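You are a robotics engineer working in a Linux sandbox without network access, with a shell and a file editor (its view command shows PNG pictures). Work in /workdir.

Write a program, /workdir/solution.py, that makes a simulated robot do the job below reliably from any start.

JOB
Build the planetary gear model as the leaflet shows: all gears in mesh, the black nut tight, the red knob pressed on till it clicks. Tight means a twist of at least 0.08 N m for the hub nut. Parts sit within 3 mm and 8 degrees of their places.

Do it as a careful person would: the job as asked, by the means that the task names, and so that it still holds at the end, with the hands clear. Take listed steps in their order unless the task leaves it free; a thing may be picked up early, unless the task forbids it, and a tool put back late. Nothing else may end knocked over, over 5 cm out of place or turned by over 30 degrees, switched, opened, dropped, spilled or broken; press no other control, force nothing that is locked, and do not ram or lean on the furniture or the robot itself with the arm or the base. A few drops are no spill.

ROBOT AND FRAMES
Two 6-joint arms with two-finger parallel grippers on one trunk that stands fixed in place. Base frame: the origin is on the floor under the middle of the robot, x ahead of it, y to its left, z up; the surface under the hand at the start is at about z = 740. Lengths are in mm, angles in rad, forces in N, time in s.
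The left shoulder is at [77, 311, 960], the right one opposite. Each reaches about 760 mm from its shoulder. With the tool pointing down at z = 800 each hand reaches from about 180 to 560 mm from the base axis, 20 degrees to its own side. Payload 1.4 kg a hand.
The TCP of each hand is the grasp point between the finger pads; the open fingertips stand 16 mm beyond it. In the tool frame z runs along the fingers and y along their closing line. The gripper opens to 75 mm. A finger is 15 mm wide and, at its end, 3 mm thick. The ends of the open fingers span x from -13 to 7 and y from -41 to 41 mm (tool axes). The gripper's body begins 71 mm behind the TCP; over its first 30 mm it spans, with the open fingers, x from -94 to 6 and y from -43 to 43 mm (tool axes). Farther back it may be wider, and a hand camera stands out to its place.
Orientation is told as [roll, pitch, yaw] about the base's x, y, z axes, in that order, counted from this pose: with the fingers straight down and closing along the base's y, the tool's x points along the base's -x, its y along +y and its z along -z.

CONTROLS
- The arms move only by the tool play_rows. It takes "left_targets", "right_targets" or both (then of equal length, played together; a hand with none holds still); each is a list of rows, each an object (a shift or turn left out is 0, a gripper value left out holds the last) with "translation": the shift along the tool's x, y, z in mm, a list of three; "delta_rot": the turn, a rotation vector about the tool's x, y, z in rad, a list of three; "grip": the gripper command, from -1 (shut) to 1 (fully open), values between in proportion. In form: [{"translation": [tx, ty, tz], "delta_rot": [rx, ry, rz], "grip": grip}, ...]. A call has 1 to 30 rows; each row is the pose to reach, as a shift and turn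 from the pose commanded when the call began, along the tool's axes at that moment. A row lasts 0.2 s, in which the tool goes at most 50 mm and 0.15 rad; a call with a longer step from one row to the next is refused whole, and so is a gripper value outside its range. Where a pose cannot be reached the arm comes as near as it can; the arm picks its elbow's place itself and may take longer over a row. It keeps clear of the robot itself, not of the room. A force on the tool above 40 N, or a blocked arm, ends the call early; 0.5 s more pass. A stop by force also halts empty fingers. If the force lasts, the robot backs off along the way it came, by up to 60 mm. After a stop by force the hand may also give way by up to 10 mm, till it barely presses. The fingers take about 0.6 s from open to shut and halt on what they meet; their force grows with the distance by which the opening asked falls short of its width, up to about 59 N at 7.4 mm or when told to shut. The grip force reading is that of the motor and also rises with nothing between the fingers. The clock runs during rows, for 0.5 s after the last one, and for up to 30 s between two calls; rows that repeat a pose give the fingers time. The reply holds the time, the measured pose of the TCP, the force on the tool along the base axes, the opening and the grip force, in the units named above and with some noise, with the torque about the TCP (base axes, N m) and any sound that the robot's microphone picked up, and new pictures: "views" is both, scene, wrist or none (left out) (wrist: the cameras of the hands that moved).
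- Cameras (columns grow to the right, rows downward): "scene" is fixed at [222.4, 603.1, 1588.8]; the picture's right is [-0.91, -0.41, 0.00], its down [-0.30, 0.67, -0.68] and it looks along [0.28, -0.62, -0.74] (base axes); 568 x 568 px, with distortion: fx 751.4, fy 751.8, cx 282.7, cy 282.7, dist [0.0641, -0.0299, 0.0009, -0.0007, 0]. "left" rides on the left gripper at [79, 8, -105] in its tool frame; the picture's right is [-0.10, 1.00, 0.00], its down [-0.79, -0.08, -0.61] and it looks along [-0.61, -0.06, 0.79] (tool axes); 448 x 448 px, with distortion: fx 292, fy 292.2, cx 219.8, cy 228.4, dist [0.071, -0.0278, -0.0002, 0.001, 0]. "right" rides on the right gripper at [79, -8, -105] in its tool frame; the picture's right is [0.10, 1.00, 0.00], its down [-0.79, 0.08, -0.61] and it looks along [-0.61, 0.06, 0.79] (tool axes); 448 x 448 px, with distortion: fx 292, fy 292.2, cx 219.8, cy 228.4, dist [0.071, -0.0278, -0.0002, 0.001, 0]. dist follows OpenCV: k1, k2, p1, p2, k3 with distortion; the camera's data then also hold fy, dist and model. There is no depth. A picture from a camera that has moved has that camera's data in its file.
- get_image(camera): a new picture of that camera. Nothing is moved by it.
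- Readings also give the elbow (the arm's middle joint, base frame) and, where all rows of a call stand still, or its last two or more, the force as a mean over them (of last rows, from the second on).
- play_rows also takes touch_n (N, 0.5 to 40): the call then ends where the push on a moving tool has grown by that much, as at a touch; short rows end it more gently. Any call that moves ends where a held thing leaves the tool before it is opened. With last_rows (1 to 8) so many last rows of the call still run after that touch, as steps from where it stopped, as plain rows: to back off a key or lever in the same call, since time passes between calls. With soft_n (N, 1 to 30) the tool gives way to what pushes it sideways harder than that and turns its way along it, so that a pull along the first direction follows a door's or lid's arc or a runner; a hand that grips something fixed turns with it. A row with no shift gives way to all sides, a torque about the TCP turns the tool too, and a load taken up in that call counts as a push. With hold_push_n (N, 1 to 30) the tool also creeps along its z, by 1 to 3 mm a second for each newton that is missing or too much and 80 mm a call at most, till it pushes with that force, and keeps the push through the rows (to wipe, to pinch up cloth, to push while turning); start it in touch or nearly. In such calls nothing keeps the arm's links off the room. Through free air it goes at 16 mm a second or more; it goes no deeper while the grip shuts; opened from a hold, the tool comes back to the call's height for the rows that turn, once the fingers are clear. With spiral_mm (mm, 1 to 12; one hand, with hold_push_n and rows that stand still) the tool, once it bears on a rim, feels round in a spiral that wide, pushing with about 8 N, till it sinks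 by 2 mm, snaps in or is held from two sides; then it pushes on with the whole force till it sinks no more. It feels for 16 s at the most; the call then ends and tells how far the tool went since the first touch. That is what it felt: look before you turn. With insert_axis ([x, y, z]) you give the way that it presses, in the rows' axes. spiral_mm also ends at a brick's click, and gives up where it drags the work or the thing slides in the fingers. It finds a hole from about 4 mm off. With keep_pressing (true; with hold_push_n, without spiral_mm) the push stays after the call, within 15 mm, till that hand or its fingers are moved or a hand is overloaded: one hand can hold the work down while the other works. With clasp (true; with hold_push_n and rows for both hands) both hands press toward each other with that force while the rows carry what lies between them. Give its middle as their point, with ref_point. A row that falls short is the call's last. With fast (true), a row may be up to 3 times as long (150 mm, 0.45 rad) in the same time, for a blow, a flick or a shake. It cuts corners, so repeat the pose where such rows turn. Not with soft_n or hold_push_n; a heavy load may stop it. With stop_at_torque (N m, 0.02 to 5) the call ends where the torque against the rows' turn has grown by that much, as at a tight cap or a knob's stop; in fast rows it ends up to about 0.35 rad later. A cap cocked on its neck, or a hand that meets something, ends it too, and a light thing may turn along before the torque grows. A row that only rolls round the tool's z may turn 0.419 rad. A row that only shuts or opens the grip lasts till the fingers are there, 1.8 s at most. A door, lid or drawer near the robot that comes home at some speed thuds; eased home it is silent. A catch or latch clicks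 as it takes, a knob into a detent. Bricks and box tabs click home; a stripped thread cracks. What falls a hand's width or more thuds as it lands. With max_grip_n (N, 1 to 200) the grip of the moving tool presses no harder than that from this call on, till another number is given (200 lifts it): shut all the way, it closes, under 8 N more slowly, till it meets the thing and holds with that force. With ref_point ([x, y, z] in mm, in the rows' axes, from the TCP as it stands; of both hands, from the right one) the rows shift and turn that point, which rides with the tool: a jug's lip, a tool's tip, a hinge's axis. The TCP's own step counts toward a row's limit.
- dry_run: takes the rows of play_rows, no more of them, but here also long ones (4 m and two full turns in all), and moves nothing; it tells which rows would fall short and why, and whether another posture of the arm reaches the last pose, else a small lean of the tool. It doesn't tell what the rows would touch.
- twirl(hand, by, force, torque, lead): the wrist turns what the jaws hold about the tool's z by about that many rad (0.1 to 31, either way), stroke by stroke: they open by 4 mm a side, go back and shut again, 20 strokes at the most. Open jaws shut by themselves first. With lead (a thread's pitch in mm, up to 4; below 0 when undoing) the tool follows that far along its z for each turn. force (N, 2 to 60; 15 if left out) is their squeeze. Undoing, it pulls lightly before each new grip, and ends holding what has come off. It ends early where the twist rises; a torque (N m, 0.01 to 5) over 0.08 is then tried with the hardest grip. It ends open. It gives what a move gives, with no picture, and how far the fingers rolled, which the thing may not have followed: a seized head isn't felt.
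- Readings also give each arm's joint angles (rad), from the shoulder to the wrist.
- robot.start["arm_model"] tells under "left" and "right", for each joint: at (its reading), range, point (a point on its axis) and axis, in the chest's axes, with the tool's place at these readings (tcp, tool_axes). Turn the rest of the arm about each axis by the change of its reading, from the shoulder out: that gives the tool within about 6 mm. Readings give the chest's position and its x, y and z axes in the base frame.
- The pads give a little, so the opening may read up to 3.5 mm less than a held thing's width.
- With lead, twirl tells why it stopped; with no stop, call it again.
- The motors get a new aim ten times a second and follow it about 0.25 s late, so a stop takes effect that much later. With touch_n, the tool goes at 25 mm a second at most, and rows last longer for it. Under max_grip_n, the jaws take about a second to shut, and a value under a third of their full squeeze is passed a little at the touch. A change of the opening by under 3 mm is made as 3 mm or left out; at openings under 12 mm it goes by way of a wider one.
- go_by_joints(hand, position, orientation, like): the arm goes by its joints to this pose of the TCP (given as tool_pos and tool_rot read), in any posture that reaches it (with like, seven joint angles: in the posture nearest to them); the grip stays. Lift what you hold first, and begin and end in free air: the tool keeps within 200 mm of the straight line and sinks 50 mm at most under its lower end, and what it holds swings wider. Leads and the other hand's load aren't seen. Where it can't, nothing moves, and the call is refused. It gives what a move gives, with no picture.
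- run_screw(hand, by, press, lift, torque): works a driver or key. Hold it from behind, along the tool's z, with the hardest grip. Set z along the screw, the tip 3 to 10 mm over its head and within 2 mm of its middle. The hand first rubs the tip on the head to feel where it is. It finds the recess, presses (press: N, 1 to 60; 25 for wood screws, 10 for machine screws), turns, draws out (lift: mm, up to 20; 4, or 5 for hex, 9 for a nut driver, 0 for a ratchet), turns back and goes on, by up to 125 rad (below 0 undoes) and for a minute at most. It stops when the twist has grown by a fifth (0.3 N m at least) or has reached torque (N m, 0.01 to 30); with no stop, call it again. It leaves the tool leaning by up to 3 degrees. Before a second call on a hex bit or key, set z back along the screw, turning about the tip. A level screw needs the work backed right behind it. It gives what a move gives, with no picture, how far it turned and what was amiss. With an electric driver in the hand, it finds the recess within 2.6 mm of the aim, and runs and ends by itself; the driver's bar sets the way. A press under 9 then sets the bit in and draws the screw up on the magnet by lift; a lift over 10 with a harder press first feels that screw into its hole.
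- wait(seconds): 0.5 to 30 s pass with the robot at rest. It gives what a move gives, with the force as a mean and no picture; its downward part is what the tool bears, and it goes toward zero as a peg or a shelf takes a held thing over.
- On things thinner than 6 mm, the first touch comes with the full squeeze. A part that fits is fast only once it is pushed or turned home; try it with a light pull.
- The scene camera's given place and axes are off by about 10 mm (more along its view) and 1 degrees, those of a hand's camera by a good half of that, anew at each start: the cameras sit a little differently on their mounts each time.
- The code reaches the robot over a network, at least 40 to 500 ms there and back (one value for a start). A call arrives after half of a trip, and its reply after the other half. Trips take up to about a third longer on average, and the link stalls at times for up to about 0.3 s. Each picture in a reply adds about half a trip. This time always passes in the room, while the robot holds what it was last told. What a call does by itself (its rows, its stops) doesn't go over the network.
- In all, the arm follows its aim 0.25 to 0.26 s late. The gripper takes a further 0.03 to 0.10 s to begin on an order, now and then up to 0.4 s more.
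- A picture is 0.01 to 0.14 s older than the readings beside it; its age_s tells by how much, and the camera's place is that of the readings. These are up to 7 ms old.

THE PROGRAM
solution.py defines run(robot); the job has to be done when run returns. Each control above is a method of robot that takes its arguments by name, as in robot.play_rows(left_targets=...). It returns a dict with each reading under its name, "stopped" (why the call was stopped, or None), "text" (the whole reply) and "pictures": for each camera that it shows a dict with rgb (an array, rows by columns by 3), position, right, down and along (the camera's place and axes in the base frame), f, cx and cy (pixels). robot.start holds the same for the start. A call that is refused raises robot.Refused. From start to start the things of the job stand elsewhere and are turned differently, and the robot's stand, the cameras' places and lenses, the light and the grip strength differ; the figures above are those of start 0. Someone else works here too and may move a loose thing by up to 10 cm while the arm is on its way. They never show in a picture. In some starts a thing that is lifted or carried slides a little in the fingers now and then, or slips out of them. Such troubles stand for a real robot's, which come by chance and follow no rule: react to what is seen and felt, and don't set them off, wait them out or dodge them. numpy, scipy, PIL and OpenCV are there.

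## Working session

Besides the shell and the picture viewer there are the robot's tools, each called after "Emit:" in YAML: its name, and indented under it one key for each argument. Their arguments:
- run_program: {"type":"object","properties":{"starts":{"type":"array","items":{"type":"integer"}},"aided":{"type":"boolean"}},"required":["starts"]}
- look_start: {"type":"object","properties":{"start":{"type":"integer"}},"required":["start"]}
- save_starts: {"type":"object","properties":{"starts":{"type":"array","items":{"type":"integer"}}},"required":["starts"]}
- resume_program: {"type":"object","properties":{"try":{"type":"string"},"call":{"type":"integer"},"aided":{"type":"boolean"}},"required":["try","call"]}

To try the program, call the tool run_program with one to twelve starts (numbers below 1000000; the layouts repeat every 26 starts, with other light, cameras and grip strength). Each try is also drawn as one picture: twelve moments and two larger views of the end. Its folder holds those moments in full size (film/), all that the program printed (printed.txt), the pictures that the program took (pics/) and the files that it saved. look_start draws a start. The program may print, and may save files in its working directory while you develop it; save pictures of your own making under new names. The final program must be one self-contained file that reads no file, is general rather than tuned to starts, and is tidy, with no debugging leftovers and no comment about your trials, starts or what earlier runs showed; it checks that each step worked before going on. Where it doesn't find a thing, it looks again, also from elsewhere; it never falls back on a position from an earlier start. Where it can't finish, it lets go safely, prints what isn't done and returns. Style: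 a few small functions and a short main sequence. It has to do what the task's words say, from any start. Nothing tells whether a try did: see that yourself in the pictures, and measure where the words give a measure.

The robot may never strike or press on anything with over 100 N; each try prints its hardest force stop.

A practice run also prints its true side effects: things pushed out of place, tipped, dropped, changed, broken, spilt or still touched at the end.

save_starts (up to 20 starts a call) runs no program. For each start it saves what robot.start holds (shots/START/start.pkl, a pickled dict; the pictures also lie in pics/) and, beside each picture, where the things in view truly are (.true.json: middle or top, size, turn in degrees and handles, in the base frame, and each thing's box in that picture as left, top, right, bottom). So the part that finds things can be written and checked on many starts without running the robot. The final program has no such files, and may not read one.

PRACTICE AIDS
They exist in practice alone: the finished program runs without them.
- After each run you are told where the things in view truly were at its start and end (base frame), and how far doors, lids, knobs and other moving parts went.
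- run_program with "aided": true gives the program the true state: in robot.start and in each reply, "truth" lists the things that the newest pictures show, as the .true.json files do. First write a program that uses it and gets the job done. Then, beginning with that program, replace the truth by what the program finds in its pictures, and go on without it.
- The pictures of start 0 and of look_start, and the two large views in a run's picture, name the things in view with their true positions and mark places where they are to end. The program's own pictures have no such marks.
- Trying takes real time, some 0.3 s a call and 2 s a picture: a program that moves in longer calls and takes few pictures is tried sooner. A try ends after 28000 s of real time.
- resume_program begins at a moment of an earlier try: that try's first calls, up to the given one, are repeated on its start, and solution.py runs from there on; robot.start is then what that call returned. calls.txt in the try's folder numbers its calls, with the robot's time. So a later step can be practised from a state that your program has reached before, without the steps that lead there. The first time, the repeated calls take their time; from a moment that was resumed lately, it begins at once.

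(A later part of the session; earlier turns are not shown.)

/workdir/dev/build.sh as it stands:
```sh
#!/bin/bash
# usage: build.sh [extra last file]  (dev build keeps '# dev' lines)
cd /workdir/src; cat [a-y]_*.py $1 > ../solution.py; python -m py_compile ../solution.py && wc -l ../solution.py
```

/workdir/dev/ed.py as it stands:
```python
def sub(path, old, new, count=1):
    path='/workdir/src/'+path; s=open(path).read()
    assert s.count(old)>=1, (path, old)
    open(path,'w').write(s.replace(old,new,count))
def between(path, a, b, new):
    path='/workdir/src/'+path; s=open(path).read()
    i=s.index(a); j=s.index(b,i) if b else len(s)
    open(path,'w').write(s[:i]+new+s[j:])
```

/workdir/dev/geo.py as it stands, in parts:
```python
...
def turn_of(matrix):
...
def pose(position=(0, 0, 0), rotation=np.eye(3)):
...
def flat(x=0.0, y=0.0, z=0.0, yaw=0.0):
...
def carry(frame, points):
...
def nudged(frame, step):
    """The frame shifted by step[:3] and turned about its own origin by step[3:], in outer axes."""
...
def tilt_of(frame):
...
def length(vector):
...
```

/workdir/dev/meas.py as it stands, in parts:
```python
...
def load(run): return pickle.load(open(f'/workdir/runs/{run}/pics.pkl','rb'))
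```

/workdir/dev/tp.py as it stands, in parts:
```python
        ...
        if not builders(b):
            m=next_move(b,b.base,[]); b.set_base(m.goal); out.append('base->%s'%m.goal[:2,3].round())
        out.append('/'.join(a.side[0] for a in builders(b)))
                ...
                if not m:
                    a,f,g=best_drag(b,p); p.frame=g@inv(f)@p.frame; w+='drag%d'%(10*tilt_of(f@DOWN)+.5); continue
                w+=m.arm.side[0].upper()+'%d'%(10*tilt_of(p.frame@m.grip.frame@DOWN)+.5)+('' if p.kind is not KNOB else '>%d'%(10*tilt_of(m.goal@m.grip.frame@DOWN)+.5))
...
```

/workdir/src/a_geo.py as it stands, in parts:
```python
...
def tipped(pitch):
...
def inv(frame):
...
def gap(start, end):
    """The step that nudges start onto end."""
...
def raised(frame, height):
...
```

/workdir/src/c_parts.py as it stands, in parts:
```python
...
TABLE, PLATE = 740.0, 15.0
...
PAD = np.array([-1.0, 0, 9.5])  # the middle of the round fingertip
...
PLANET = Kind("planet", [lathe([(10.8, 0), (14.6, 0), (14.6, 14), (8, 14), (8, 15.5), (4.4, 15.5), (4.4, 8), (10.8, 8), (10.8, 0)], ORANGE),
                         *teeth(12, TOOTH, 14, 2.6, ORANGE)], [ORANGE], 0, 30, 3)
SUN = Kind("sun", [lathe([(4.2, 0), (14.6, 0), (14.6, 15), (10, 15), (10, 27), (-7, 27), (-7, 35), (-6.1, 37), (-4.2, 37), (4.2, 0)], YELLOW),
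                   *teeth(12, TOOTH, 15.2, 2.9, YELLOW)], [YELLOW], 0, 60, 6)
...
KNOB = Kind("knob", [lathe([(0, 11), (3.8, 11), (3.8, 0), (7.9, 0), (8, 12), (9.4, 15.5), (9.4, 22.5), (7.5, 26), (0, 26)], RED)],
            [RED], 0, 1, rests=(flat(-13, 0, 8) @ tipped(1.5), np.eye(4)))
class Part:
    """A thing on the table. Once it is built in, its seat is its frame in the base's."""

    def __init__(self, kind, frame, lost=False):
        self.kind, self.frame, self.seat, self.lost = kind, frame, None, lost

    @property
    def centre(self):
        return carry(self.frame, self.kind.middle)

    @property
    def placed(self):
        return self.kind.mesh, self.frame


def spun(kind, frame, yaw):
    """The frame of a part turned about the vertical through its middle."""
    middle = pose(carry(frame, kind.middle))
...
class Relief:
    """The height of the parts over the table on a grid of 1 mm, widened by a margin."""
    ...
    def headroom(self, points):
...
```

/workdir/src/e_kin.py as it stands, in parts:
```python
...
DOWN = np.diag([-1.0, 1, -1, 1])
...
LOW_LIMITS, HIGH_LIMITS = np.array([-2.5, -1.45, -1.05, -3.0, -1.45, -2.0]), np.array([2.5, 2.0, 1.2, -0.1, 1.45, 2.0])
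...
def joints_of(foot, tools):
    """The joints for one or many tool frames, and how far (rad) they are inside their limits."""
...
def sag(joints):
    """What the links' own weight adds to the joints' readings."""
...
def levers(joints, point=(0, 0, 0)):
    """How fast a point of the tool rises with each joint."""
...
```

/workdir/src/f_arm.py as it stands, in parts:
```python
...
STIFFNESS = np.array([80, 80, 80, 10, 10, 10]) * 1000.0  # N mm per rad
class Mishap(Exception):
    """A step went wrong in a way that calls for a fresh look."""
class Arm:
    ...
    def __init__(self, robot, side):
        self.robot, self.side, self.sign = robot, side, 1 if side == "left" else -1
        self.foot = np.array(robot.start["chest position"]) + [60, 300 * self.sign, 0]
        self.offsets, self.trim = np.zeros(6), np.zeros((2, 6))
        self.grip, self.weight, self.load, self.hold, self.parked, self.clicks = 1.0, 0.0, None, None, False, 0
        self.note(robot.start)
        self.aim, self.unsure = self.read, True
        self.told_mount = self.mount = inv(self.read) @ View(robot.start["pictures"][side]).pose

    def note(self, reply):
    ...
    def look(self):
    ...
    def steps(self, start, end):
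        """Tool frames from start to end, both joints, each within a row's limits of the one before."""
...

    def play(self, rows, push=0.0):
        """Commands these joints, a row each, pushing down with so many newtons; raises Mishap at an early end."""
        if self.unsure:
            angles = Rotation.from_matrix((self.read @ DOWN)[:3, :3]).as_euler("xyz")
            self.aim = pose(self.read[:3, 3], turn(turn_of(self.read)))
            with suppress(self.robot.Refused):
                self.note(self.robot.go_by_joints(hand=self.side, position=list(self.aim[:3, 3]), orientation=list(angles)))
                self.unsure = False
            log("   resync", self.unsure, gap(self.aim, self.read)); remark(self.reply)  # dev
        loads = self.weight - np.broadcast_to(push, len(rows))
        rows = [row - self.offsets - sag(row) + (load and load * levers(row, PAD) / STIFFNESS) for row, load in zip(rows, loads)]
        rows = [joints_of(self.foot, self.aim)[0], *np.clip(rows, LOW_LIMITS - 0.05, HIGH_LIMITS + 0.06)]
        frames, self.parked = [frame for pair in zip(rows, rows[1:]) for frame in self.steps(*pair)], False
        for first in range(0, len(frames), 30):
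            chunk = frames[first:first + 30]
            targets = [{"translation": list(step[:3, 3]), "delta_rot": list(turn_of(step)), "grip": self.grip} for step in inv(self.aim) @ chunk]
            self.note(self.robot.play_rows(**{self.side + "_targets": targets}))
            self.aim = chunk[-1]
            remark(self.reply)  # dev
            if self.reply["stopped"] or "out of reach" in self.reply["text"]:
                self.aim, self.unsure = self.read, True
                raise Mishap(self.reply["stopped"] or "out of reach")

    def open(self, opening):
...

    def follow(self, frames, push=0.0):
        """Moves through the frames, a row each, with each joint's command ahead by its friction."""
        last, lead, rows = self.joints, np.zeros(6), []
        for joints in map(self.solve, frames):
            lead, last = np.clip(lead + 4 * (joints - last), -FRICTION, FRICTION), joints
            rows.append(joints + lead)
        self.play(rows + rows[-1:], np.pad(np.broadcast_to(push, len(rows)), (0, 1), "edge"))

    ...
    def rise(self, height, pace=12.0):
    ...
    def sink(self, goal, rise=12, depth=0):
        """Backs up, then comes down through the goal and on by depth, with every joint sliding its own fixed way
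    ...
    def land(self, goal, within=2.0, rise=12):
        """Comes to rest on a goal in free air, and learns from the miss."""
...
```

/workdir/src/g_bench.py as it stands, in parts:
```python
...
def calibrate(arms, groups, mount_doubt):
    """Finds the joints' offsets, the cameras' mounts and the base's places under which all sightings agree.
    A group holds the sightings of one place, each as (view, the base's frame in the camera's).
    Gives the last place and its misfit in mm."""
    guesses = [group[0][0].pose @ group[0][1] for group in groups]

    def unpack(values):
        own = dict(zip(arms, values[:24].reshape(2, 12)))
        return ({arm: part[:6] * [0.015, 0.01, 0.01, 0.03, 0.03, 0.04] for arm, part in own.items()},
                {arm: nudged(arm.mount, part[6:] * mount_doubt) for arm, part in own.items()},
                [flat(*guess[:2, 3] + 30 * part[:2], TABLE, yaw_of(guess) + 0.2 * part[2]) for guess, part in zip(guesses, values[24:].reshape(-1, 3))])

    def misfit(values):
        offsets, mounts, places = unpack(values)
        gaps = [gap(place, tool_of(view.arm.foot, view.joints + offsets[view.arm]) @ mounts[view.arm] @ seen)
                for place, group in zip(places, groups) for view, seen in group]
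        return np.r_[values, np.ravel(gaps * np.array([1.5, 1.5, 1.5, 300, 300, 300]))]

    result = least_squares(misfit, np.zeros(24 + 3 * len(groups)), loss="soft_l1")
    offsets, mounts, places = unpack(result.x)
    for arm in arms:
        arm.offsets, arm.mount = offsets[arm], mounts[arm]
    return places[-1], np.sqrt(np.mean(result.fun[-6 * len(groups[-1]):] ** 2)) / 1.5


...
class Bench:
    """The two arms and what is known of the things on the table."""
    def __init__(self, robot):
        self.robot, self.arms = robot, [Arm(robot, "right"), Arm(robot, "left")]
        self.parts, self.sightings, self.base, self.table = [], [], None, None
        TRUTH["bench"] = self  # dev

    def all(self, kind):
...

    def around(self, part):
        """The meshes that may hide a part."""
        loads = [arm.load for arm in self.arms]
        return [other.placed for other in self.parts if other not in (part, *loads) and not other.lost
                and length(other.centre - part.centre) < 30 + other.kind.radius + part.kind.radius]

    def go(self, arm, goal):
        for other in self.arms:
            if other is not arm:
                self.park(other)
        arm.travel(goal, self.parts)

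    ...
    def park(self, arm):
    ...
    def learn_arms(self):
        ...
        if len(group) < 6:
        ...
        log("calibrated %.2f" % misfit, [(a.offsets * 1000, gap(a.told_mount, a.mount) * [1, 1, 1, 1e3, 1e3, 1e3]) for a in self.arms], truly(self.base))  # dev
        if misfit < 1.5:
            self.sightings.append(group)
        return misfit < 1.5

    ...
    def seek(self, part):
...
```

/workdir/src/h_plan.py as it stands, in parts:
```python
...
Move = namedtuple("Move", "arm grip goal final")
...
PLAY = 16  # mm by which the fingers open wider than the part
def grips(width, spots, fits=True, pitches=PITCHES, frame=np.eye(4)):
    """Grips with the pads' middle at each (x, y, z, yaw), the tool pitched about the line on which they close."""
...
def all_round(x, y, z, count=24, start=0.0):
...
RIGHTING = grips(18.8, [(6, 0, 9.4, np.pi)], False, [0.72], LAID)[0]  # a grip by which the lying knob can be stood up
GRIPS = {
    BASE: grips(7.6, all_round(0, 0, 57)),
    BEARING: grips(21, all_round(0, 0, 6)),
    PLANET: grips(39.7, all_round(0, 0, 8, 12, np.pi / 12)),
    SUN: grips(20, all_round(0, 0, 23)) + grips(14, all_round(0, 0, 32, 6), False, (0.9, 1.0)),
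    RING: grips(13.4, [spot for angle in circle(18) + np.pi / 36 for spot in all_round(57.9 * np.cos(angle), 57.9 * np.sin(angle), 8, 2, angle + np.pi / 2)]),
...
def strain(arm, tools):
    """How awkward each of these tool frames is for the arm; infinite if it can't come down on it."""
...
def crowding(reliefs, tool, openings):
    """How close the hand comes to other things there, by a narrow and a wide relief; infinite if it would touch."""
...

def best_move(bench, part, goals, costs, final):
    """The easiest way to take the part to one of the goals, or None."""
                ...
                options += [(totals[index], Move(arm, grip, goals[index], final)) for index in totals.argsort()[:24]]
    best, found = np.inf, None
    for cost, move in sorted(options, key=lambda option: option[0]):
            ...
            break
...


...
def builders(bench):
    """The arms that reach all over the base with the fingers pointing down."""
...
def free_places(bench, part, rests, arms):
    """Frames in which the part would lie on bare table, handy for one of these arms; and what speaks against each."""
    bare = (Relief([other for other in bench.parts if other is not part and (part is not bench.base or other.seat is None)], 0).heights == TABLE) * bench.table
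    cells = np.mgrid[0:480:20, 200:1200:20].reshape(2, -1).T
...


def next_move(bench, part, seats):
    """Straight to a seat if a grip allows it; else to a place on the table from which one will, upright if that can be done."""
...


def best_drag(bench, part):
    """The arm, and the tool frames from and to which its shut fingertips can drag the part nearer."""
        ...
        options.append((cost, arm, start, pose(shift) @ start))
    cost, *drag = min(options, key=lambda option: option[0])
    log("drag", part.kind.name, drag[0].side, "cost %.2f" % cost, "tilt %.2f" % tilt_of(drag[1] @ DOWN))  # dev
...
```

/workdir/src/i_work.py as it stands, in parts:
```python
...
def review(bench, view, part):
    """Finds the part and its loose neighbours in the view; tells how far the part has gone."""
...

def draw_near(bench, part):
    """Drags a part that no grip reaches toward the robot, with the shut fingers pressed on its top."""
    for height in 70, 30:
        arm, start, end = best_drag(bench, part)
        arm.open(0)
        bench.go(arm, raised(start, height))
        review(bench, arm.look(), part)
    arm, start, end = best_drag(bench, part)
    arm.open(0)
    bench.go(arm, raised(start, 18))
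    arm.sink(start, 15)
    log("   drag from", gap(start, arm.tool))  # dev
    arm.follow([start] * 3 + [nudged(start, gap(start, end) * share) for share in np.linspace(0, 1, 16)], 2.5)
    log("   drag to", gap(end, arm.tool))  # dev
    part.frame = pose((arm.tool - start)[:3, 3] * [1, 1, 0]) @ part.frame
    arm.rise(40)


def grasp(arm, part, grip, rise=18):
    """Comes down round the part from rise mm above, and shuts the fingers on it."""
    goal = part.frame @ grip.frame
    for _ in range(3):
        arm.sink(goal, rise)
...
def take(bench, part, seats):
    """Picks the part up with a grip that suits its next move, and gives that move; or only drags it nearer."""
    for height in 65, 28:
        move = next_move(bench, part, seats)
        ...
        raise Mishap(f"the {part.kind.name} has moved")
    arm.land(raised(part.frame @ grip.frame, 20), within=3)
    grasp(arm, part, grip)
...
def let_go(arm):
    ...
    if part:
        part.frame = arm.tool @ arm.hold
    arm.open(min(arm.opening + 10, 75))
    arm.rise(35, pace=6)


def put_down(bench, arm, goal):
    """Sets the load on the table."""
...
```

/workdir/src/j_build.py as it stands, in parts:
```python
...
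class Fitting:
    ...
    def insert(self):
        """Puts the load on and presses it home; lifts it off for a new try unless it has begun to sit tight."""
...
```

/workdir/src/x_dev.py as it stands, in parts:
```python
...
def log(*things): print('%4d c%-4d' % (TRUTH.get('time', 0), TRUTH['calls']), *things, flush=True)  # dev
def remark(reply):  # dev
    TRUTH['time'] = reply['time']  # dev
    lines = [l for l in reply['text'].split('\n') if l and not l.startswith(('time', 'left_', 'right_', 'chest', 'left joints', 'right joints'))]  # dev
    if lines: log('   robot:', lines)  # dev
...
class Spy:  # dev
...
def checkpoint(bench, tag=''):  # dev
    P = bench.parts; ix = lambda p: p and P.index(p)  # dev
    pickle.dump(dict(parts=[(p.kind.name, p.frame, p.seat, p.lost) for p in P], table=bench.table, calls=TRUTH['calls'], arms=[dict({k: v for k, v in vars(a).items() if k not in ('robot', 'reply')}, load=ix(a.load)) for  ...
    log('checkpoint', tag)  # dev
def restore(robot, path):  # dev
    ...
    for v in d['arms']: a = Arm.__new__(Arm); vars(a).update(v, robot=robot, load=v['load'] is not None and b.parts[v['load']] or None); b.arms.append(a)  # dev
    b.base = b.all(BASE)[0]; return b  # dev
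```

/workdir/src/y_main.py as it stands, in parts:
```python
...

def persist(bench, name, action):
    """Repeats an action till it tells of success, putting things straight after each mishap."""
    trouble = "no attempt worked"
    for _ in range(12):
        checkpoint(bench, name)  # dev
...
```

```bash
cd /workdir/runs; grep -B4 "left the tool" */printed.txt | grep -v MISHAP | cut -c1-200; sed -n 170,178p 022_start22/calls.txt; grep -h "hold " 0{17,22}_*/printed.txt | awk '{print $NF}' | sort -n | awk '{a[NR]=$1} END{print NR, a[1], a[int(NR*0.02)], a[int(NR*.1)], a[int(NR/2)]}'
```

```text
022_start5/printed.txt- 756 c360     land [-1.7  0.9 -0.5] [ 0.1  0.2 -0.1] [ 0.   2.4 -7.3  1.6 -0.5  1.2] [ 1.7 -1.  -5.2  2.  -0.4  3.7]
022_start5/printed.txt- 759 c361     sink [ 1.8 -2.1  2. ] [-0.2 -0.5 -0.1]
022_start5/printed.txt- 763 c362     sink [ 0.8 -0.4 -0.2] [-0.1 -0.2  0. ]
022_start5/printed.txt- 764 c363     shut 12.5 13.4
022_start5/printed.txt: 768 c365     robot: ['stopped in row 4 (right hand): the held thing left the tool; the commanded pose is now the measured one']
170 337.2 s play_rows
171 338.9 s play_rows
172 339.1 s get_image
173 342.7 s play_rows
174 343.6 s play_rows
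175 345.9 s play_rows
176 347.6 s play_rows
177 349.1 s play_rows
178 354.0 s play_rows
365 0.18 0.27 0.30 0.40
```

```bash
cd /workdir; python -c "
import pickle; s=pickle.load(open('shots/0/start.pkl','rb')); print(list(s))"
cat > solution.py <<'E'
def run(robot):
    def show(tag, r):
        print(tag, r['time'], r['left_tool_pos'], r['left_tool_rot'], r['left_ft_force'], r['left_opening'], r['left_gripper_force'], r['stopped'])
    show('start', robot.start)
    robot.get_image(camera='left')
    show('wait', robot.wait(seconds=0.5))
    for o in 34, 37, 40, 43, 46, 49, 52:
        show(o, robot.play_rows(left_targets=[{'grip': o / 37.5 - 1}], views='wrist'))
E
```

```text
['stopped', 'text', 'time', 'left_tool_pos', 'left_tool_rot', 'left_ft_force', 'left_torque', 'left_opening', 'left_gripper_force', 'left_joint angles', 'left_elbow', 'right_tool_pos', 'right_tool_rot', 'right_ft_force', 'right_torque', 'right_opening', 'right_gripper_force', 'right_joint angles', 'right_elbow', 'chest position', 'chest axes', 'pictures', 'arm_model']
```

Emit:
resume_program:
  try: "022_start22"
  call: 173
  aided: true

```text
start 22: the program ran to its end; ended at 354 s after 9 calls; force stops 0; side effects: none; picture: runs/023_start22/film.png
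truly, at the start (base frame, mm): gear base middle [401.0, 51.0, 772.0], turned 97.0 degrees; ball bearing middle [460.0, 262.0, 755.0], turned -90.0 degrees; planet gear middle [662.0, 160.0, 748.0], turned 63.0 degrees; ball bearing middle [460.0, 210.0, 755.0], turned -90.0 degrees; planet gear middle [600.0, 35.0, 748.0], turned -167.0 degrees; ball bearing middle [460.0, 158.0, 755.0], turned -90.0 degrees; planet gear middle [668.0, 21.0, 748.0], turned -107.0 degrees; sun gear middle [402.0, 224.0, 758.0], turned -128.0 degrees; ring gear middle [633.0, -110.0, 747.0], turned -164.0 degrees; three-armed keeper middle [605.0, 279.0, 744.0], turned 98.0 degrees; crank arm middle [541.0, 40.0, 750.0], turned 90.0 degrees; hub nut middle [555.0, -270.0, 747.0], turned -101.0 degrees; crank knob middle [514.0, -126.0, 749.0], turned -163.0 degrees
truly, at the end (base frame, mm): gear base middle [401.0, 51.0, 772.0], turned 97.0 degrees; planet gear middle [662.0, 160.0, 748.0], turned 63.0 degrees; planet gear middle [416.0, 358.0, 748.0], turned -165.0 degrees; planet gear middle [668.0, 21.0, 748.0], turned -107.0 degrees; sun gear middle [402.0, 224.0, 758.0], turned -128.0 degrees; ring gear middle [633.0, -110.0, 747.0], turned -164.0 degrees; three-armed keeper middle [605.0, 279.0, 744.0], turned 98.0 degrees; crank arm middle [541.0, 40.0, 750.0], turned 90.0 degrees; hub nut middle [555.0, -270.0, 747.0], turned -101.0 degrees; crank knob middle [514.0, -126.0, 749.0], turned -163.0 degrees
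start 342.7 [406.3, 358.7, 756.1] [-0.065, -0.612, -0.185] [-2.0, -2.0, 11.1] 38.8 53.3 None
wait 344.1 [406.4, 358.7, 756.1] [-0.065, -0.612, -0.185] [-2.4, -1.8, 11.1] 38.8 53.4 None
34 345.0 [406.5, 358.7, 756.1] [-0.065, -0.612, -0.185] [-1.5, -1.3, 9.8] 38.8 53.5 None
37 346.5 [407.3, 358.4, 756.0] [-0.063, -0.616, -0.187] [-2.3, -0.7, 9.2] 39.2 18.1 None
40 348.0 [407.2, 360.2, 754.5] [-0.061, -0.616, -0.185] [-2.4, 0.2, 6.3] 40.2 0.0 None
43 349.4 [407.0, 358.9, 754.6] [-0.068, -0.616, -0.182] [-4.2, -2.0, 9.0] 43.0 0.0 None
46 350.4 [406.9, 357.6, 754.6] [-0.077, -0.616, -0.178] [-3.4, -0.3, 10.6] 45.8 0.1 None
49 351.9 [406.5, 357.1, 754.8] [-0.084, -0.616, -0.175] [-5.5, -2.3, 11.8] 48.3 0.1 None
52 353.4 [405.9, 355.4, 755.1] [-0.093, -0.616, -0.169] [-4.9, 0.5, 13.0] 51.8 0.0 None
```

```bash
cd /workdir; cat > /tmp/e1.py <<'E'
import sys; sys.path.insert(0,'/workdir/dev')
from ed import *
between('f_arm.py','    def play(self','    def follow(self','''    def send(self, targets):
        """Plays these rows, and tells why they ended early if they did. After a stop, neither arm's aim is known."""
        self.note(self.robot.play_rows(**{self.side + "_targets": targets}))
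        remark(self.reply)  # dev
        if self.reply["stopped"]:
            self.unsure = self.partner.unsure = True
        elif "out of reach" in self.reply["text"]:
            self.unsure = True
            return "out of reach"
        return self.reply["stopped"]

    def take_aim(self):
        """Commands the pose that the arm is in, so that its aim is known again."""
        self.note(self.robot.wait(seconds=0.5))
        self.aim, (position, orientation, like) = self.read, (self.reply[self.side + key] for key in ("_tool_pos", "_tool_rot", "_joint angles"))
        with suppress(self.robot.Refused):
            self.note(self.robot.go_by_joints(hand=self.side, position=position, orientation=orientation, like=like))
            self.unsure = bool(self.reply["stopped"])
            self.partner.unsure |= self.unsure
        log("   resync", self.side, self.unsure, gap(self.aim, self.read)); remark(self.reply)  # dev

    def play(self, rows, push=0.0):
        """Commands these joints, a row each, pushing down with so many newtons; raises Mishap at an early end."""
        if self.unsure:
            self.take_aim()
        loads = self.weight - np.broadcast_to(push, len(rows))
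        rows = [row - self.offsets - sag(row) + (load and load * levers(row, PAD) / STIFFNESS) for row, load in zip(rows, loads)]
        rows = [joints_of(self.foot, self.aim)[0], *np.clip(rows, LOW_LIMITS - 0.05, HIGH_LIMITS + 0.06)]
        frames, self.parked = [frame for pair in zip(rows, rows[1:]) for frame in self.steps(*pair)], False
        for first in range(0, len(frames), 30):
            steps, self.aim = inv(self.aim) @ frames[first:first + 30], frames[:first + 30][-1]
            trouble = self.send([{"translation": list(step[:3, 3]), "delta_rot": list(turn_of(step)), "grip": self.grip} for step in steps])
            if trouble:
                self.aim = self.read
                raise Mishap(trouble)

    def open(self, opening):
        self.grip = float(np.clip(opening / 37.5 - 1, -1, 1))
        if self.send([{"grip": self.grip}]):
            self.send([{"grip": self.grip}])

''')
sub('f_arm.py','self.aim, self.unsure = self.read, True\n        self.told','self.aim, self.unsure, self.partner = self.read, True, None\n        self.told')
sub('g_bench.py','''        self.parts, self.sightings, self.base''','''        self.arms[1].partner, self.arms[0].partner = self.arms
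        self.parts, self.sightings, self.base''')
sub('g_bench.py','''        for other in self.arms:
            if other is not arm:
                self.park(other)
''','''        self.park(arm.partner)
''')
sub('g_bench.py','return places[-1], np.sqrt(np.mean(result.fun[-6 * len(groups[-1]):] ** 2)) / 1.5','return places[-1], np.percentile(np.abs(result.fun[-6 * len(groups[-1]):]), 70) / 1.5')
sub('g_bench.py','if misfit < 1.5:','if misfit < 2:')
sub('g_bench.py','return misfit < 1.5','return misfit < 2')
sub('x_dev.py',"'left joints', 'right joints'","'left joints', 'right joints', 'stops so far'")
# planner
sub('c_parts.py','''    @property
    def placed(self):''','''    @property
    def points(self):
        return carry(self.frame, self.kind.points)

    @property
    def sunk(self):
        """How far the arms' errors make it seem to lie under the table's top."""
        return max(TABLE - self.points[:, 2].min(), 0)

    @property
    def placed(self):''')
between('h_plan.py','def best_move(','    best, found =','''def best_move(bench, arms, part, goals, costs, final):
    """The easiest way for one of the arms to take the part to one of the goals, or None."""
    reliefs, options, sunk = [Relief(bench.others(part), margin) for margin in (3, 8)], [], part.sunk
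    for arm, grip in product(arms, GRIPS[part.kind]):
        tool = part.frame @ grip.frame
        cost = strain(arm, tool) if grip.fits or not final else np.inf
        if cost < np.inf and len(goals):
            cost += 6 * abs(tool[2, 1]) + 0.1 * length(gap(arm.tool, tool)[3:]) + 0.2 * arm.parked
            cost += crowding(reliefs, raised(tool, sunk), (grip.width, grip.width + PLAY))
            totals = cost + costs + strain(arm, goals @ grip.frame) * (1 + final)
            options += [(totals[index], Move(arm, grip, goals[index], final)) for index in totals.argsort()[:24]]
''')
sub('h_plan.py','Relief([other for other in bench.parts if other is not part and (part is not bench.base or other.seat is None)], 0)','Relief(bench.others(part), 0)')
sub('g_bench.py','''    def around(self''','''    def others(self, part):
        """The things that stay where they are when this one is carried."""
        return [other for other in self.parts if other is not part and (part is not self.base or other.seat is None)]

    def around(self''')
between('h_plan.py','def next_move(','def best_drag','''def next_move(bench, arms, part, seats):
    """Straight to a seat if a grip allows it; else to a place on the table from which one will, upright if that can be done."""
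    takers, lying = len(seats) and builders(bench) or bench.arms, tilt_of(part.frame) > 1
    move = best_move(bench, arms, part, seats, 0, True)
    choices = [([np.eye(4)], [grip for grip in GRIPS[part.kind] if grip.fits]), (part.kind.rests[:1], [RIGHTING])]
    for rests, later in choices[:1 + lying]:
        if not move:
            goals, costs = free_places(bench, part, rests, takers)
            costs += 3 * np.min([strain(arm, goals @ grip.frame) for arm in takers for grip in later], 0)
            move = best_move(bench, arms, part, goals, costs, False)
    return move


''')
between('h_plan.py','def best_drag(','    cost, *drag','''def best_drag(bench, arms, part):
    """The arm, and the tool frames from and to which its shut fingertips can drag the part nearer: they come down
    beyond its hole and catch in it."""
    reliefs, points = [Relief(bench.others(part), margin) for margin in (3, 8)], part.points
    axis = part.centre if tilt_of(part.frame) > 1 else part.frame[:3, 3]
    radii, options, lift = length((points - axis)[:, :2]), [], [0, 0, part.sunk]
    for arm, side, lean, aside in product(arms, (-1, 1), np.arange(0.6, 1.2, 0.05), (0, -0.4, 0.4, -0.8, 0.8)):
        top = flat(*axis[:2], points[radii < radii.min() + 4, 2].max(), np.arctan2(*(axis - arm.foot)[1::-1]))
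        start = top @ flat(13 - radii.min()) @ tipped(-lean) @ flat(yaw=side * np.pi / 2) @ DOWN @ flat(-1, 0, -16)
        shift, cost = top[:3, :3] @ [-70 * np.cos(aside), 70 * np.sin(aside), 0], strain(arm, start) + 2 * abs(aside)
        if cost < np.inf:
            cost += 3 * (min(reliefs[1].headroom(points + lift + share * shift) for share in (0.5, 1)) < -5)
            cost += sum(crowding(reliefs, pose(lift + share * shift) @ start, (0,)) for share in (0, 0.5, 1))
        options.append((cost, arm, start, pose(shift) @ start))
''')
between('i_work.py','def draw_near(','def grasp','''def draw_near(bench, part):
    """Drags a part that no grip reaches toward the robot."""
    arm, start, end = best_drag(bench, bench.arms, part)
    arm.open(0)
    bench.go(arm, raised(start, 60))
    if review(bench, arm.look(), part) > 30:
        return
    _, start, end = best_drag(bench, [arm], part)
    bench.go(arm, raised(start, 25))
    arm.land(raised(start, 15))
    if review(bench, arm.look(), part) > 12:
        return
    _, start, end = best_drag(bench, [arm], part)
    arm.sink(start, 15)
    log("   drag from", gap(start, arm.tool)); arm.look()  # dev
    arm.follow([start] * 3 + [nudged(start, gap(start, end) * share) for share in np.linspace(0, 1, 24) ** 1.3], 2)
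    log("   drag to", gap(end, arm.tool)); arm.look()  # dev
    part.frame = pose((arm.tool - start)[:3, 3] * [0.8, 0.8, 0]) @ part.frame
    arm.rise(40)


''')
sub('i_work.py','''            break
    arm.open(0)
''','''            break
    if length(miss[:3]) > 7:
        raise Mishap(f"the fingers don't get round the {part.kind.name}")
    arm.open(0)
''')
between('i_work.py','    for height in 65, 28:','    arm.land(raised(part','''    arms = bench.arms
    for height in 65, 28, 28, 28:
        move = next_move(bench, arms, part, seats) or next_move(bench, [arm for arm in bench.arms if arm not in arms], part, seats)
        if not move:
            return draw_near(bench, part)
        arm, grip = move[:2]
        arm.open(grip.width + PLAY)
        bench.go(arm, raised(part.frame @ grip.frame, height))
        gone = review(bench, arm.look(), part)
        arms = [arm] if gone < 30 else bench.arms
        if height < 65 and gone < 8:
            break
    else:
        raise Mishap(f"the {part.kind.name} keeps moving")
''')
sub('i_work.py','''        part.frame = arm.tool @ arm.hold
    arm.open(min''','''        part.frame = arm.tool @ arm.hold
    with suppress(Mishap):
        arm.follow([raised(arm.tool, 0.5)])
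    arm.open(min''')
sub('j_build.py','best_move(bench, part,','best_move(bench, bench.arms, part,')
E
python /tmp/e1.py; sed -i 's/next_move(b,/next_move(b,b.arms,/; s/best_drag(b,p)/best_drag(b,b.arms,p)/' dev/tp.py; python dev/tp.py
```

```text
0 [521. -78.] base->[330.  40.] r/l be:L0 be:L0 be:L0 pl:L0 pl:L0 pl:R8L0 su:L5L0 ri:R0 ke:L3 cr:R0R0 nu:R0 kn:R0>0R7>8R0>0 3s
0 [521. -78.] base->[330.  40.] r/l be:L0 be:L0 be:L0 pl:L0 pl:L0 pl:R8L0 su:L5L0 ri:R0 ke:L3 cr:L0 nu:R0 kn:R6>9R0>0 2s
1 [ 354. -185.] r be:R0 be:R3 be:L0R0 pl:R0 pl:R6R0 pl:L0R0 su:L0R0 ri:R0 ke:L5R0 cr:R8R0 nu:R5R0 kn:R8>7R0>0 5s
1 [ 354. -185.] r be:R0 be:R3 be:L3 pl:R0 pl:R6R0 pl:L3 su:L0R0 ri:R0 ke:L5R0 cr:drag7R6R0 nu:R5R0 kn:R7>8R0>0 4s
2 [ 355. -198.] r be:L0R0 be:L0R0 be:L0R0 pl:R0 pl:L0R0 pl:R8R0 su:R0 ri:R0 ke:L5R0 cr:R0 nu:R5R0 kn:R0>0R7>8R0>0 4s
2 [ 355. -198.] r be:L0R0 be:L0R0 be:L0R0 pl:R0 pl:L0R0 pl:R8R0 su:R0 ri:R0 ke:L5R0 cr:R3 nu:R5R0 kn:R0>0R7>8R0>0 4s
3 [327.  45.] l be:L0 be:L0 be:L0 pl:R6L0 pl:L0 pl:L5L0 su:L5L0 ri:R0 ke:L0 cr:L0L0 nu:R0 kn:R6>9L0>0 3s
3 [327.  45.] l be:L0 be:L0 be:L0 pl:R6L0 pl:L0 pl:L5L0 su:L5L0 ri:R0 ke:L0 cr:L0L0 nu:R0 kn:L7>8L0>0 2s
4 [562.  -8.] base->[390. 400.] l be:L0 be:L0 be:L0 pl:L0 pl:L0 pl:L0 su:L0 ri:R0L0 ke:L3 cr:L3 nu:R0L0 kn:R6>9L0>0 2s
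4 [562.  -8.] base->[390. 400.] l be:L0 be:L0 be:L0 pl:L0 pl:L0 pl:L0 su:L0 ri:R0L0 ke:L3 cr:L0 nu:R0L0 kn:R8>7L0>0 2s
5 [ 388. -272.] r be:R3 be:L0R0 be:L0R0 pl:R0 pl:R0 pl:L0R0 su:R0 ri:R7R0 ke:L5R0 cr:R3 nu:R0 kn:R8>7R0>0 3s
5 [ 388. -272.] r be:R0 be:L0R0 be:L0R0 pl:R0 pl:R0 pl:L0R0 su:R0 ri:R7R0 ke:L5R0 cr:R3 nu:R0 kn:R8>7R0>0 3s
6 [635.  28.] base->[390. 360.] l be:L0 be:L0 be:L0 pl:L0 pl:L7L0 pl:L0 su:L0 ri:R0L0 ke:L5L0 cr:R0L0 nu:L0 kn:R8>7L0>0 2s
6 [635.  28.] base->[390. 360.] l be:L0 be:L0 be:L0 pl:L0 pl:L7L0 pl:L0 su:L0 ri:R0L0 ke:L6L0 cr:R0L0 nu:L0 kn:R3>3L7>8L0>0 4s
7 [629.  42.] base->[ 410. -380.] r be:L0R0 be:L0R0 be:L0R0 pl:R0 pl:L3R0 pl:L5R0 su:L0R0 ri:R0 ke:L0R0 cr:R0 nu:R0 kn:L8>7R0>0 3s
7 [629.  42.] base->[ 390. -400.] r be:L0R0 be:L0R0 be:L0R0 pl:R0 pl:L3R0 pl:L5R0 su:L0R0 ri:R0 ke:L0R0 cr:R0 nu:R0 kn:L8>7R0>0 3s
8 [ 529. -158.] base->[330. 220.] l be:L0 be:L0 be:L0 pl:L0 pl:L0 pl:drag8R6L0 su:L0 ri:R0L0 ke:L3 cr:R0L0 nu:R0L0 kn:R7>8L0>0 3s
8 [ 529. -158.] base->[330. 220.] l be:L0 be:L0 be:L0 pl:L0 pl:L0 pl:drag8R6L0 su:L0 ri:R0L0 ke:L3 cr:R0L0 nu:R0L0 kn:R7>8L0>0 3s
9 [607. -52.] base->[430. 380.] l be:L0 be:L0 be:L0 pl:L0 pl:L0 pl:R0L0 su:L0 ri:R0L0 ke:L5L0 cr:R3L0 nu:R0L0 kn:R7>8L0>0 3s
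9 [607. -52.] base->[430. 380.] l be:L0 be:L0 be:L0 pl:L0 pl:L0 pl:R0L0 su:L0 ri:R0L0 ke:L5L0 cr:R3L0 nu:R0L0 kn:R0>0L7>8L0>0 3s
10 [386. -43.] r be:L0 be:L0 be:L0 pl:R0 pl:L3 pl:drag9L7R0 su:L0 ri:R0 ke:L3 cr:R0 nu:R0 kn:R6>9R0>0 1s
10 [386. -43.] r be:L0 be:L0 be:L0 pl:R0 pl:L0 pl:drag9L6R0 su:L0 ri:R0 ke:L3 cr:R0 nu:R0 kn:R7>8R0>0 1s
11 [ 591. -135.] base->[350. 240.] l be:L0 be:L0 be:L0 pl:L0 pl:L0 pl:L0 su:drag9L6L0 ri:R0L0 ke:L5L0 cr:R0L0 nu:R0L0 kn:R7>8L0>0 3s
11 [ 591. -135.] base->[350. 240.] l be:L0 be:L0 be:L0 pl:L0 pl:L0 pl:L0 su:L9L0 ri:R0L0 ke:L5L0 cr:R0L0 nu:R0L0 kn:R7>8L0>0 3s
12 [587.  63.] base->[370. 400.] l be:L0 be:L0 be:L0 pl:L0 pl:L0 pl:L3 su:L0 ri:R0L0 ke:L0 cr:R0L0 nu:R0L0 kn:R8>7L0>0 3s
12 [587.  63.] base->[370. 400.] l be:L0 be:L0 be:L0 pl:L0 pl:L0 pl:L3 su:L0 ri:R0L0 ke:L0 cr:R0L0 nu:R0L0 kn:R0>0L7>8L0>0 3s
13 [527. -44.] base->[330. 100.] l be:L0 be:L0 be:L0 pl:L0 pl:L0 pl:L6L0 su:L6L0 ri:R0 ke:L0 cr:R8L0 nu:R0 kn:L2>2L7>8L0>0 2s
13 [527. -44.] base->[330. 100.] l be:L0 be:L0 be:L0 pl:L0 pl:L0 pl:L6L0 su:L6L0 ri:R0 ke:L0 cr:R8L0 nu:R0 kn:L0>0L7>8L0>0 2s
14 [ 602. -103.] base->[330. 400.] l be:L0 be:L0 be:L0 pl:L0 pl:L0 pl:R0L0 su:L0 ri:R0L0 ke:L3 cr:R5L0 nu:L0 kn:L8>7L0>0 2s
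14 [ 602. -103.] base->[330. 400.] l be:L0 be:L0 be:L0 pl:L0 pl:L0 pl:R0L0 su:L0 ri:R0L0 ke:L3 cr:R5L0 nu:L0 kn:R8>7L0>0 2s
15 [330.  13.] r/l be:L0 be:L0 be:L0 pl:L0 pl:L0 pl:drag10L7L0 su:L5L0 ri:R5R0 ke:L0 cr:R0 nu:R5R0 kn:R7>8R0>0 3s
15 [330.  13.] r/l be:L0 be:L0 be:L0 pl:L0 pl:L0 pl:drag10L7L0 su:L5L0 ri:R5R0 ke:L3 cr:R0 nu:R5R0 kn:R7>8R0>0 3s
16 [ 551. -186.] base->[330.  40.] r/l be:L0 be:L0 be:L0 pl:R0 pl:L6L0 pl:R7L0 su:L0 ri:R0 ke:L3 cr:R0 nu:R0 kn:R7>8R0>0 2s
16 [ 551. -186.] base->[330.  40.] r/l be:L0 be:L0 be:L0 pl:R0 pl:L6L0 pl:R7L0 su:L0 ri:R0 ke:L3 cr:R0 nu:R0 kn:R0>0R7>8R0>0 3s
17 [ 356. -206.] r be:R3 be:L0R0 be:L0R0 pl:L0R0 pl:R8R0 pl:drag10L7R0 su:L5R0 ri:R0 ke:L0R0 cr:R5R0 nu:R0 kn:R8>7R0>0 3s
17 [ 356. -206.] r be:R0 be:L0R0 be:L0R0 pl:L0R0 pl:R8R0 pl:drag10L7R0 su:L5R0 ri:R0 ke:L0R0 cr:R5R0 nu:R0 kn:R0>0R0>0R7>8R0>0 4s
18 [455. -80.] base->[ 410. -380.] r be:L0R0 be:L0R0 be:L0R0 pl:R3 pl:L0R0 pl:L8R0 su:L7R0 ri:R7R0 ke:L5R0 cr:R0R0 nu:R0 kn:L0>0R7>8R0>0 5s
18 [455. -80.] base->[ 410. -380.] r be:L0R0 be:L0R0 be:L0R0 pl:R0 pl:L3R0 pl:L8R0 su:L7R0 ri:R7R0 ke:L5R0 cr:R0 nu:R0 kn:L0>0R7>8R0>0 4s
19 [ 539. -188.] base->[330.   0.] r/l be:L0 be:L0 be:L0 pl:L0 pl:L5L0 (planet missing) su:L8L0 ri:R0 ke:L6L0 cr:R0 nu:R0 kn:R7>8R0>0 2s
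19 [ 539. -188.] base->[330.   0.] r/l be:L0 be:L0 be:L0 pl:L0 pl:L5L0 (planet missing) su:L9L0 ri:R0 ke:L5L0 cr:R0 nu:R0 kn:R7>8R0>0 2s
20 [428. -72.] r be:L0 be:L0R0 be:L0 pl:R5R0 pl:R8R0 pl:drag9L7R0 su:L3 ri:R0 ke:L5R0 cr:R0 nu:R0 kn:R7>8R0>0 3s
20 [428. -72.] r be:L0 be:L0R0 be:L0 pl:R5R0 pl:R8R0 pl:drag9L7R0 su:L3 ri:R0 ke:L3 cr:R0 nu:R0 kn:R7>8R0>0 3s
21 [ 317. -180.] base->[ 330. -220.] r be:R0 be:R0 be:L0R0 pl:R0 pl:R7R0 pl:L0R0 su:R0 ri:R0 ke:L5R0 cr:R3 nu:R0 kn:R4>4R7>8R0>0 3s
21 [ 317. -180.] r be:R0 be:R0 be:L0R0 pl:R0 pl:R7R0 pl:L0R0 su:R0 ri:R0 ke:L5R0 cr:R0 nu:R0 kn:R4>4R6>9R0>0 3s
22 [401.  51.] l be:L0 be:L0 be:L0 pl:L6L0 pl:L8L0 pl:L6L0 su:L0 ri:R6L0 ke:L3 cr:L0L0 nu:R0 kn:R7>8L0>0 2s
22 [401.  51.] l be:L0 be:L0 be:L0 pl:L6L0 pl:L8L0 pl:L6L0 su:L0 ri:R5L0 ke:L3 cr:L0L0 nu:R0 kn:L7>8L0>0 2s
23 [525.  -2.] base->[ 410. -380.] r be:L0R0 be:L0R0 be:L0R0 pl:drag9R6R0 pl:R0 pl:L5R0 su:L0R0 ri:R0 ke:L3R0 cr:R0 nu:R0 kn:L8>7R0>0 5s
23 [525.  -2.] base->[ 410. -380.] r be:L0R0 be:L0R0 be:L0R0 pl:drag9R6R0 pl:R0 pl:L5R0 su:L0R0 ri:R0 ke:L3R0 cr:R0 nu:R0 kn:R0>0R7>8R0>0 5s
24 [569. -79.] base->[ 350. -420.] r be:L0R0 be:L0R0 be:L0R0 pl:R0 pl:R0 pl:L0R0 su:L5R0 ri:R0 ke:L5R0 cr:R0 nu:R0 kn:R0>0R0>0R7>8R0>0 5s
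24 [569. -79.] base->[ 350. -420.] r be:L0R0 be:L0R0 be:L0R0 pl:R0 pl:R0 pl:L0R0 su:L5R0 ri:R0 ke:L5R0 cr:R0 nu:R0 kn:R0>0R0>0R7>8R0>0 5s
25 [ 581. -114.] base->[ 370. -400.] r be:R0 be:R3 be:L0R0 pl:R6R0 pl:R0 pl:L6R0 su:R0 ri:R5R0 ke:L3R0 cr:R3 nu:R0 kn:R0>0R7>8R0>0 3s
25 [ 581. -114.] base->[ 390. -400.] r be:R0 be:R3 be:L0R0 pl:R6R0 pl:R0 pl:L6R0 su:R0 ri:R5R0 ke:L3R0 cr:R0 nu:R0 kn:R8>7R0>0 4s
```

```bash
cd /workdir; python - <<'E'
import sys; sys.path.insert(0,'/workdir/dev')
from ed import *
sub('h_plan.py','grips(14, all_round(0, 0, 32, 6), False, (0.9, 1.0))','grips(15, all_round(0, 0, 32), False, (0.9, 1.0))')
E
cat > src/z_res.py <<'E'
def run(robot):
    bench = Bench(Spy(robot))
    persist(bench, 'survey', bench.survey)
    part = max(bench.all(PLANET) + bench.all(SUN), key=lambda p: min(length(p.centre - a.foot) for a in bench.arms))
    def ferry(part):
        if part.lost: bench.seek(part)
        move = take(bench, part, [])
        if move:
            put_down(bench, move.arm, move.goal)
            review(bench, move.arm.look(), part)
            return tilt_of(part.frame) < 1
    for part in part, bench.all(KNOB)[0]:
        with suppress(Mishap):
            persist(bench, part.kind.name, partial(ferry, part), 5)
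E
sed -i 's/def persist(bench, name, action):/def persist(bench, name, action, attempts=12):/; s/for _ in range(12):/for _ in range(attempts):/' src/y_main.py
sed -i "s/if k not in ('robot', 'reply')}/if k not in ('robot', 'reply', 'partner')}/; s/    b.base = b.all(BASE)\[0\]; return b/    b.arms[1].partner, b.arms[0].partner = b.arms; b.base = b.all(BASE)[0]; return b/" src/x_dev.py
dev/build.sh z_res.py
```

```text
1624 ../solution.py
```

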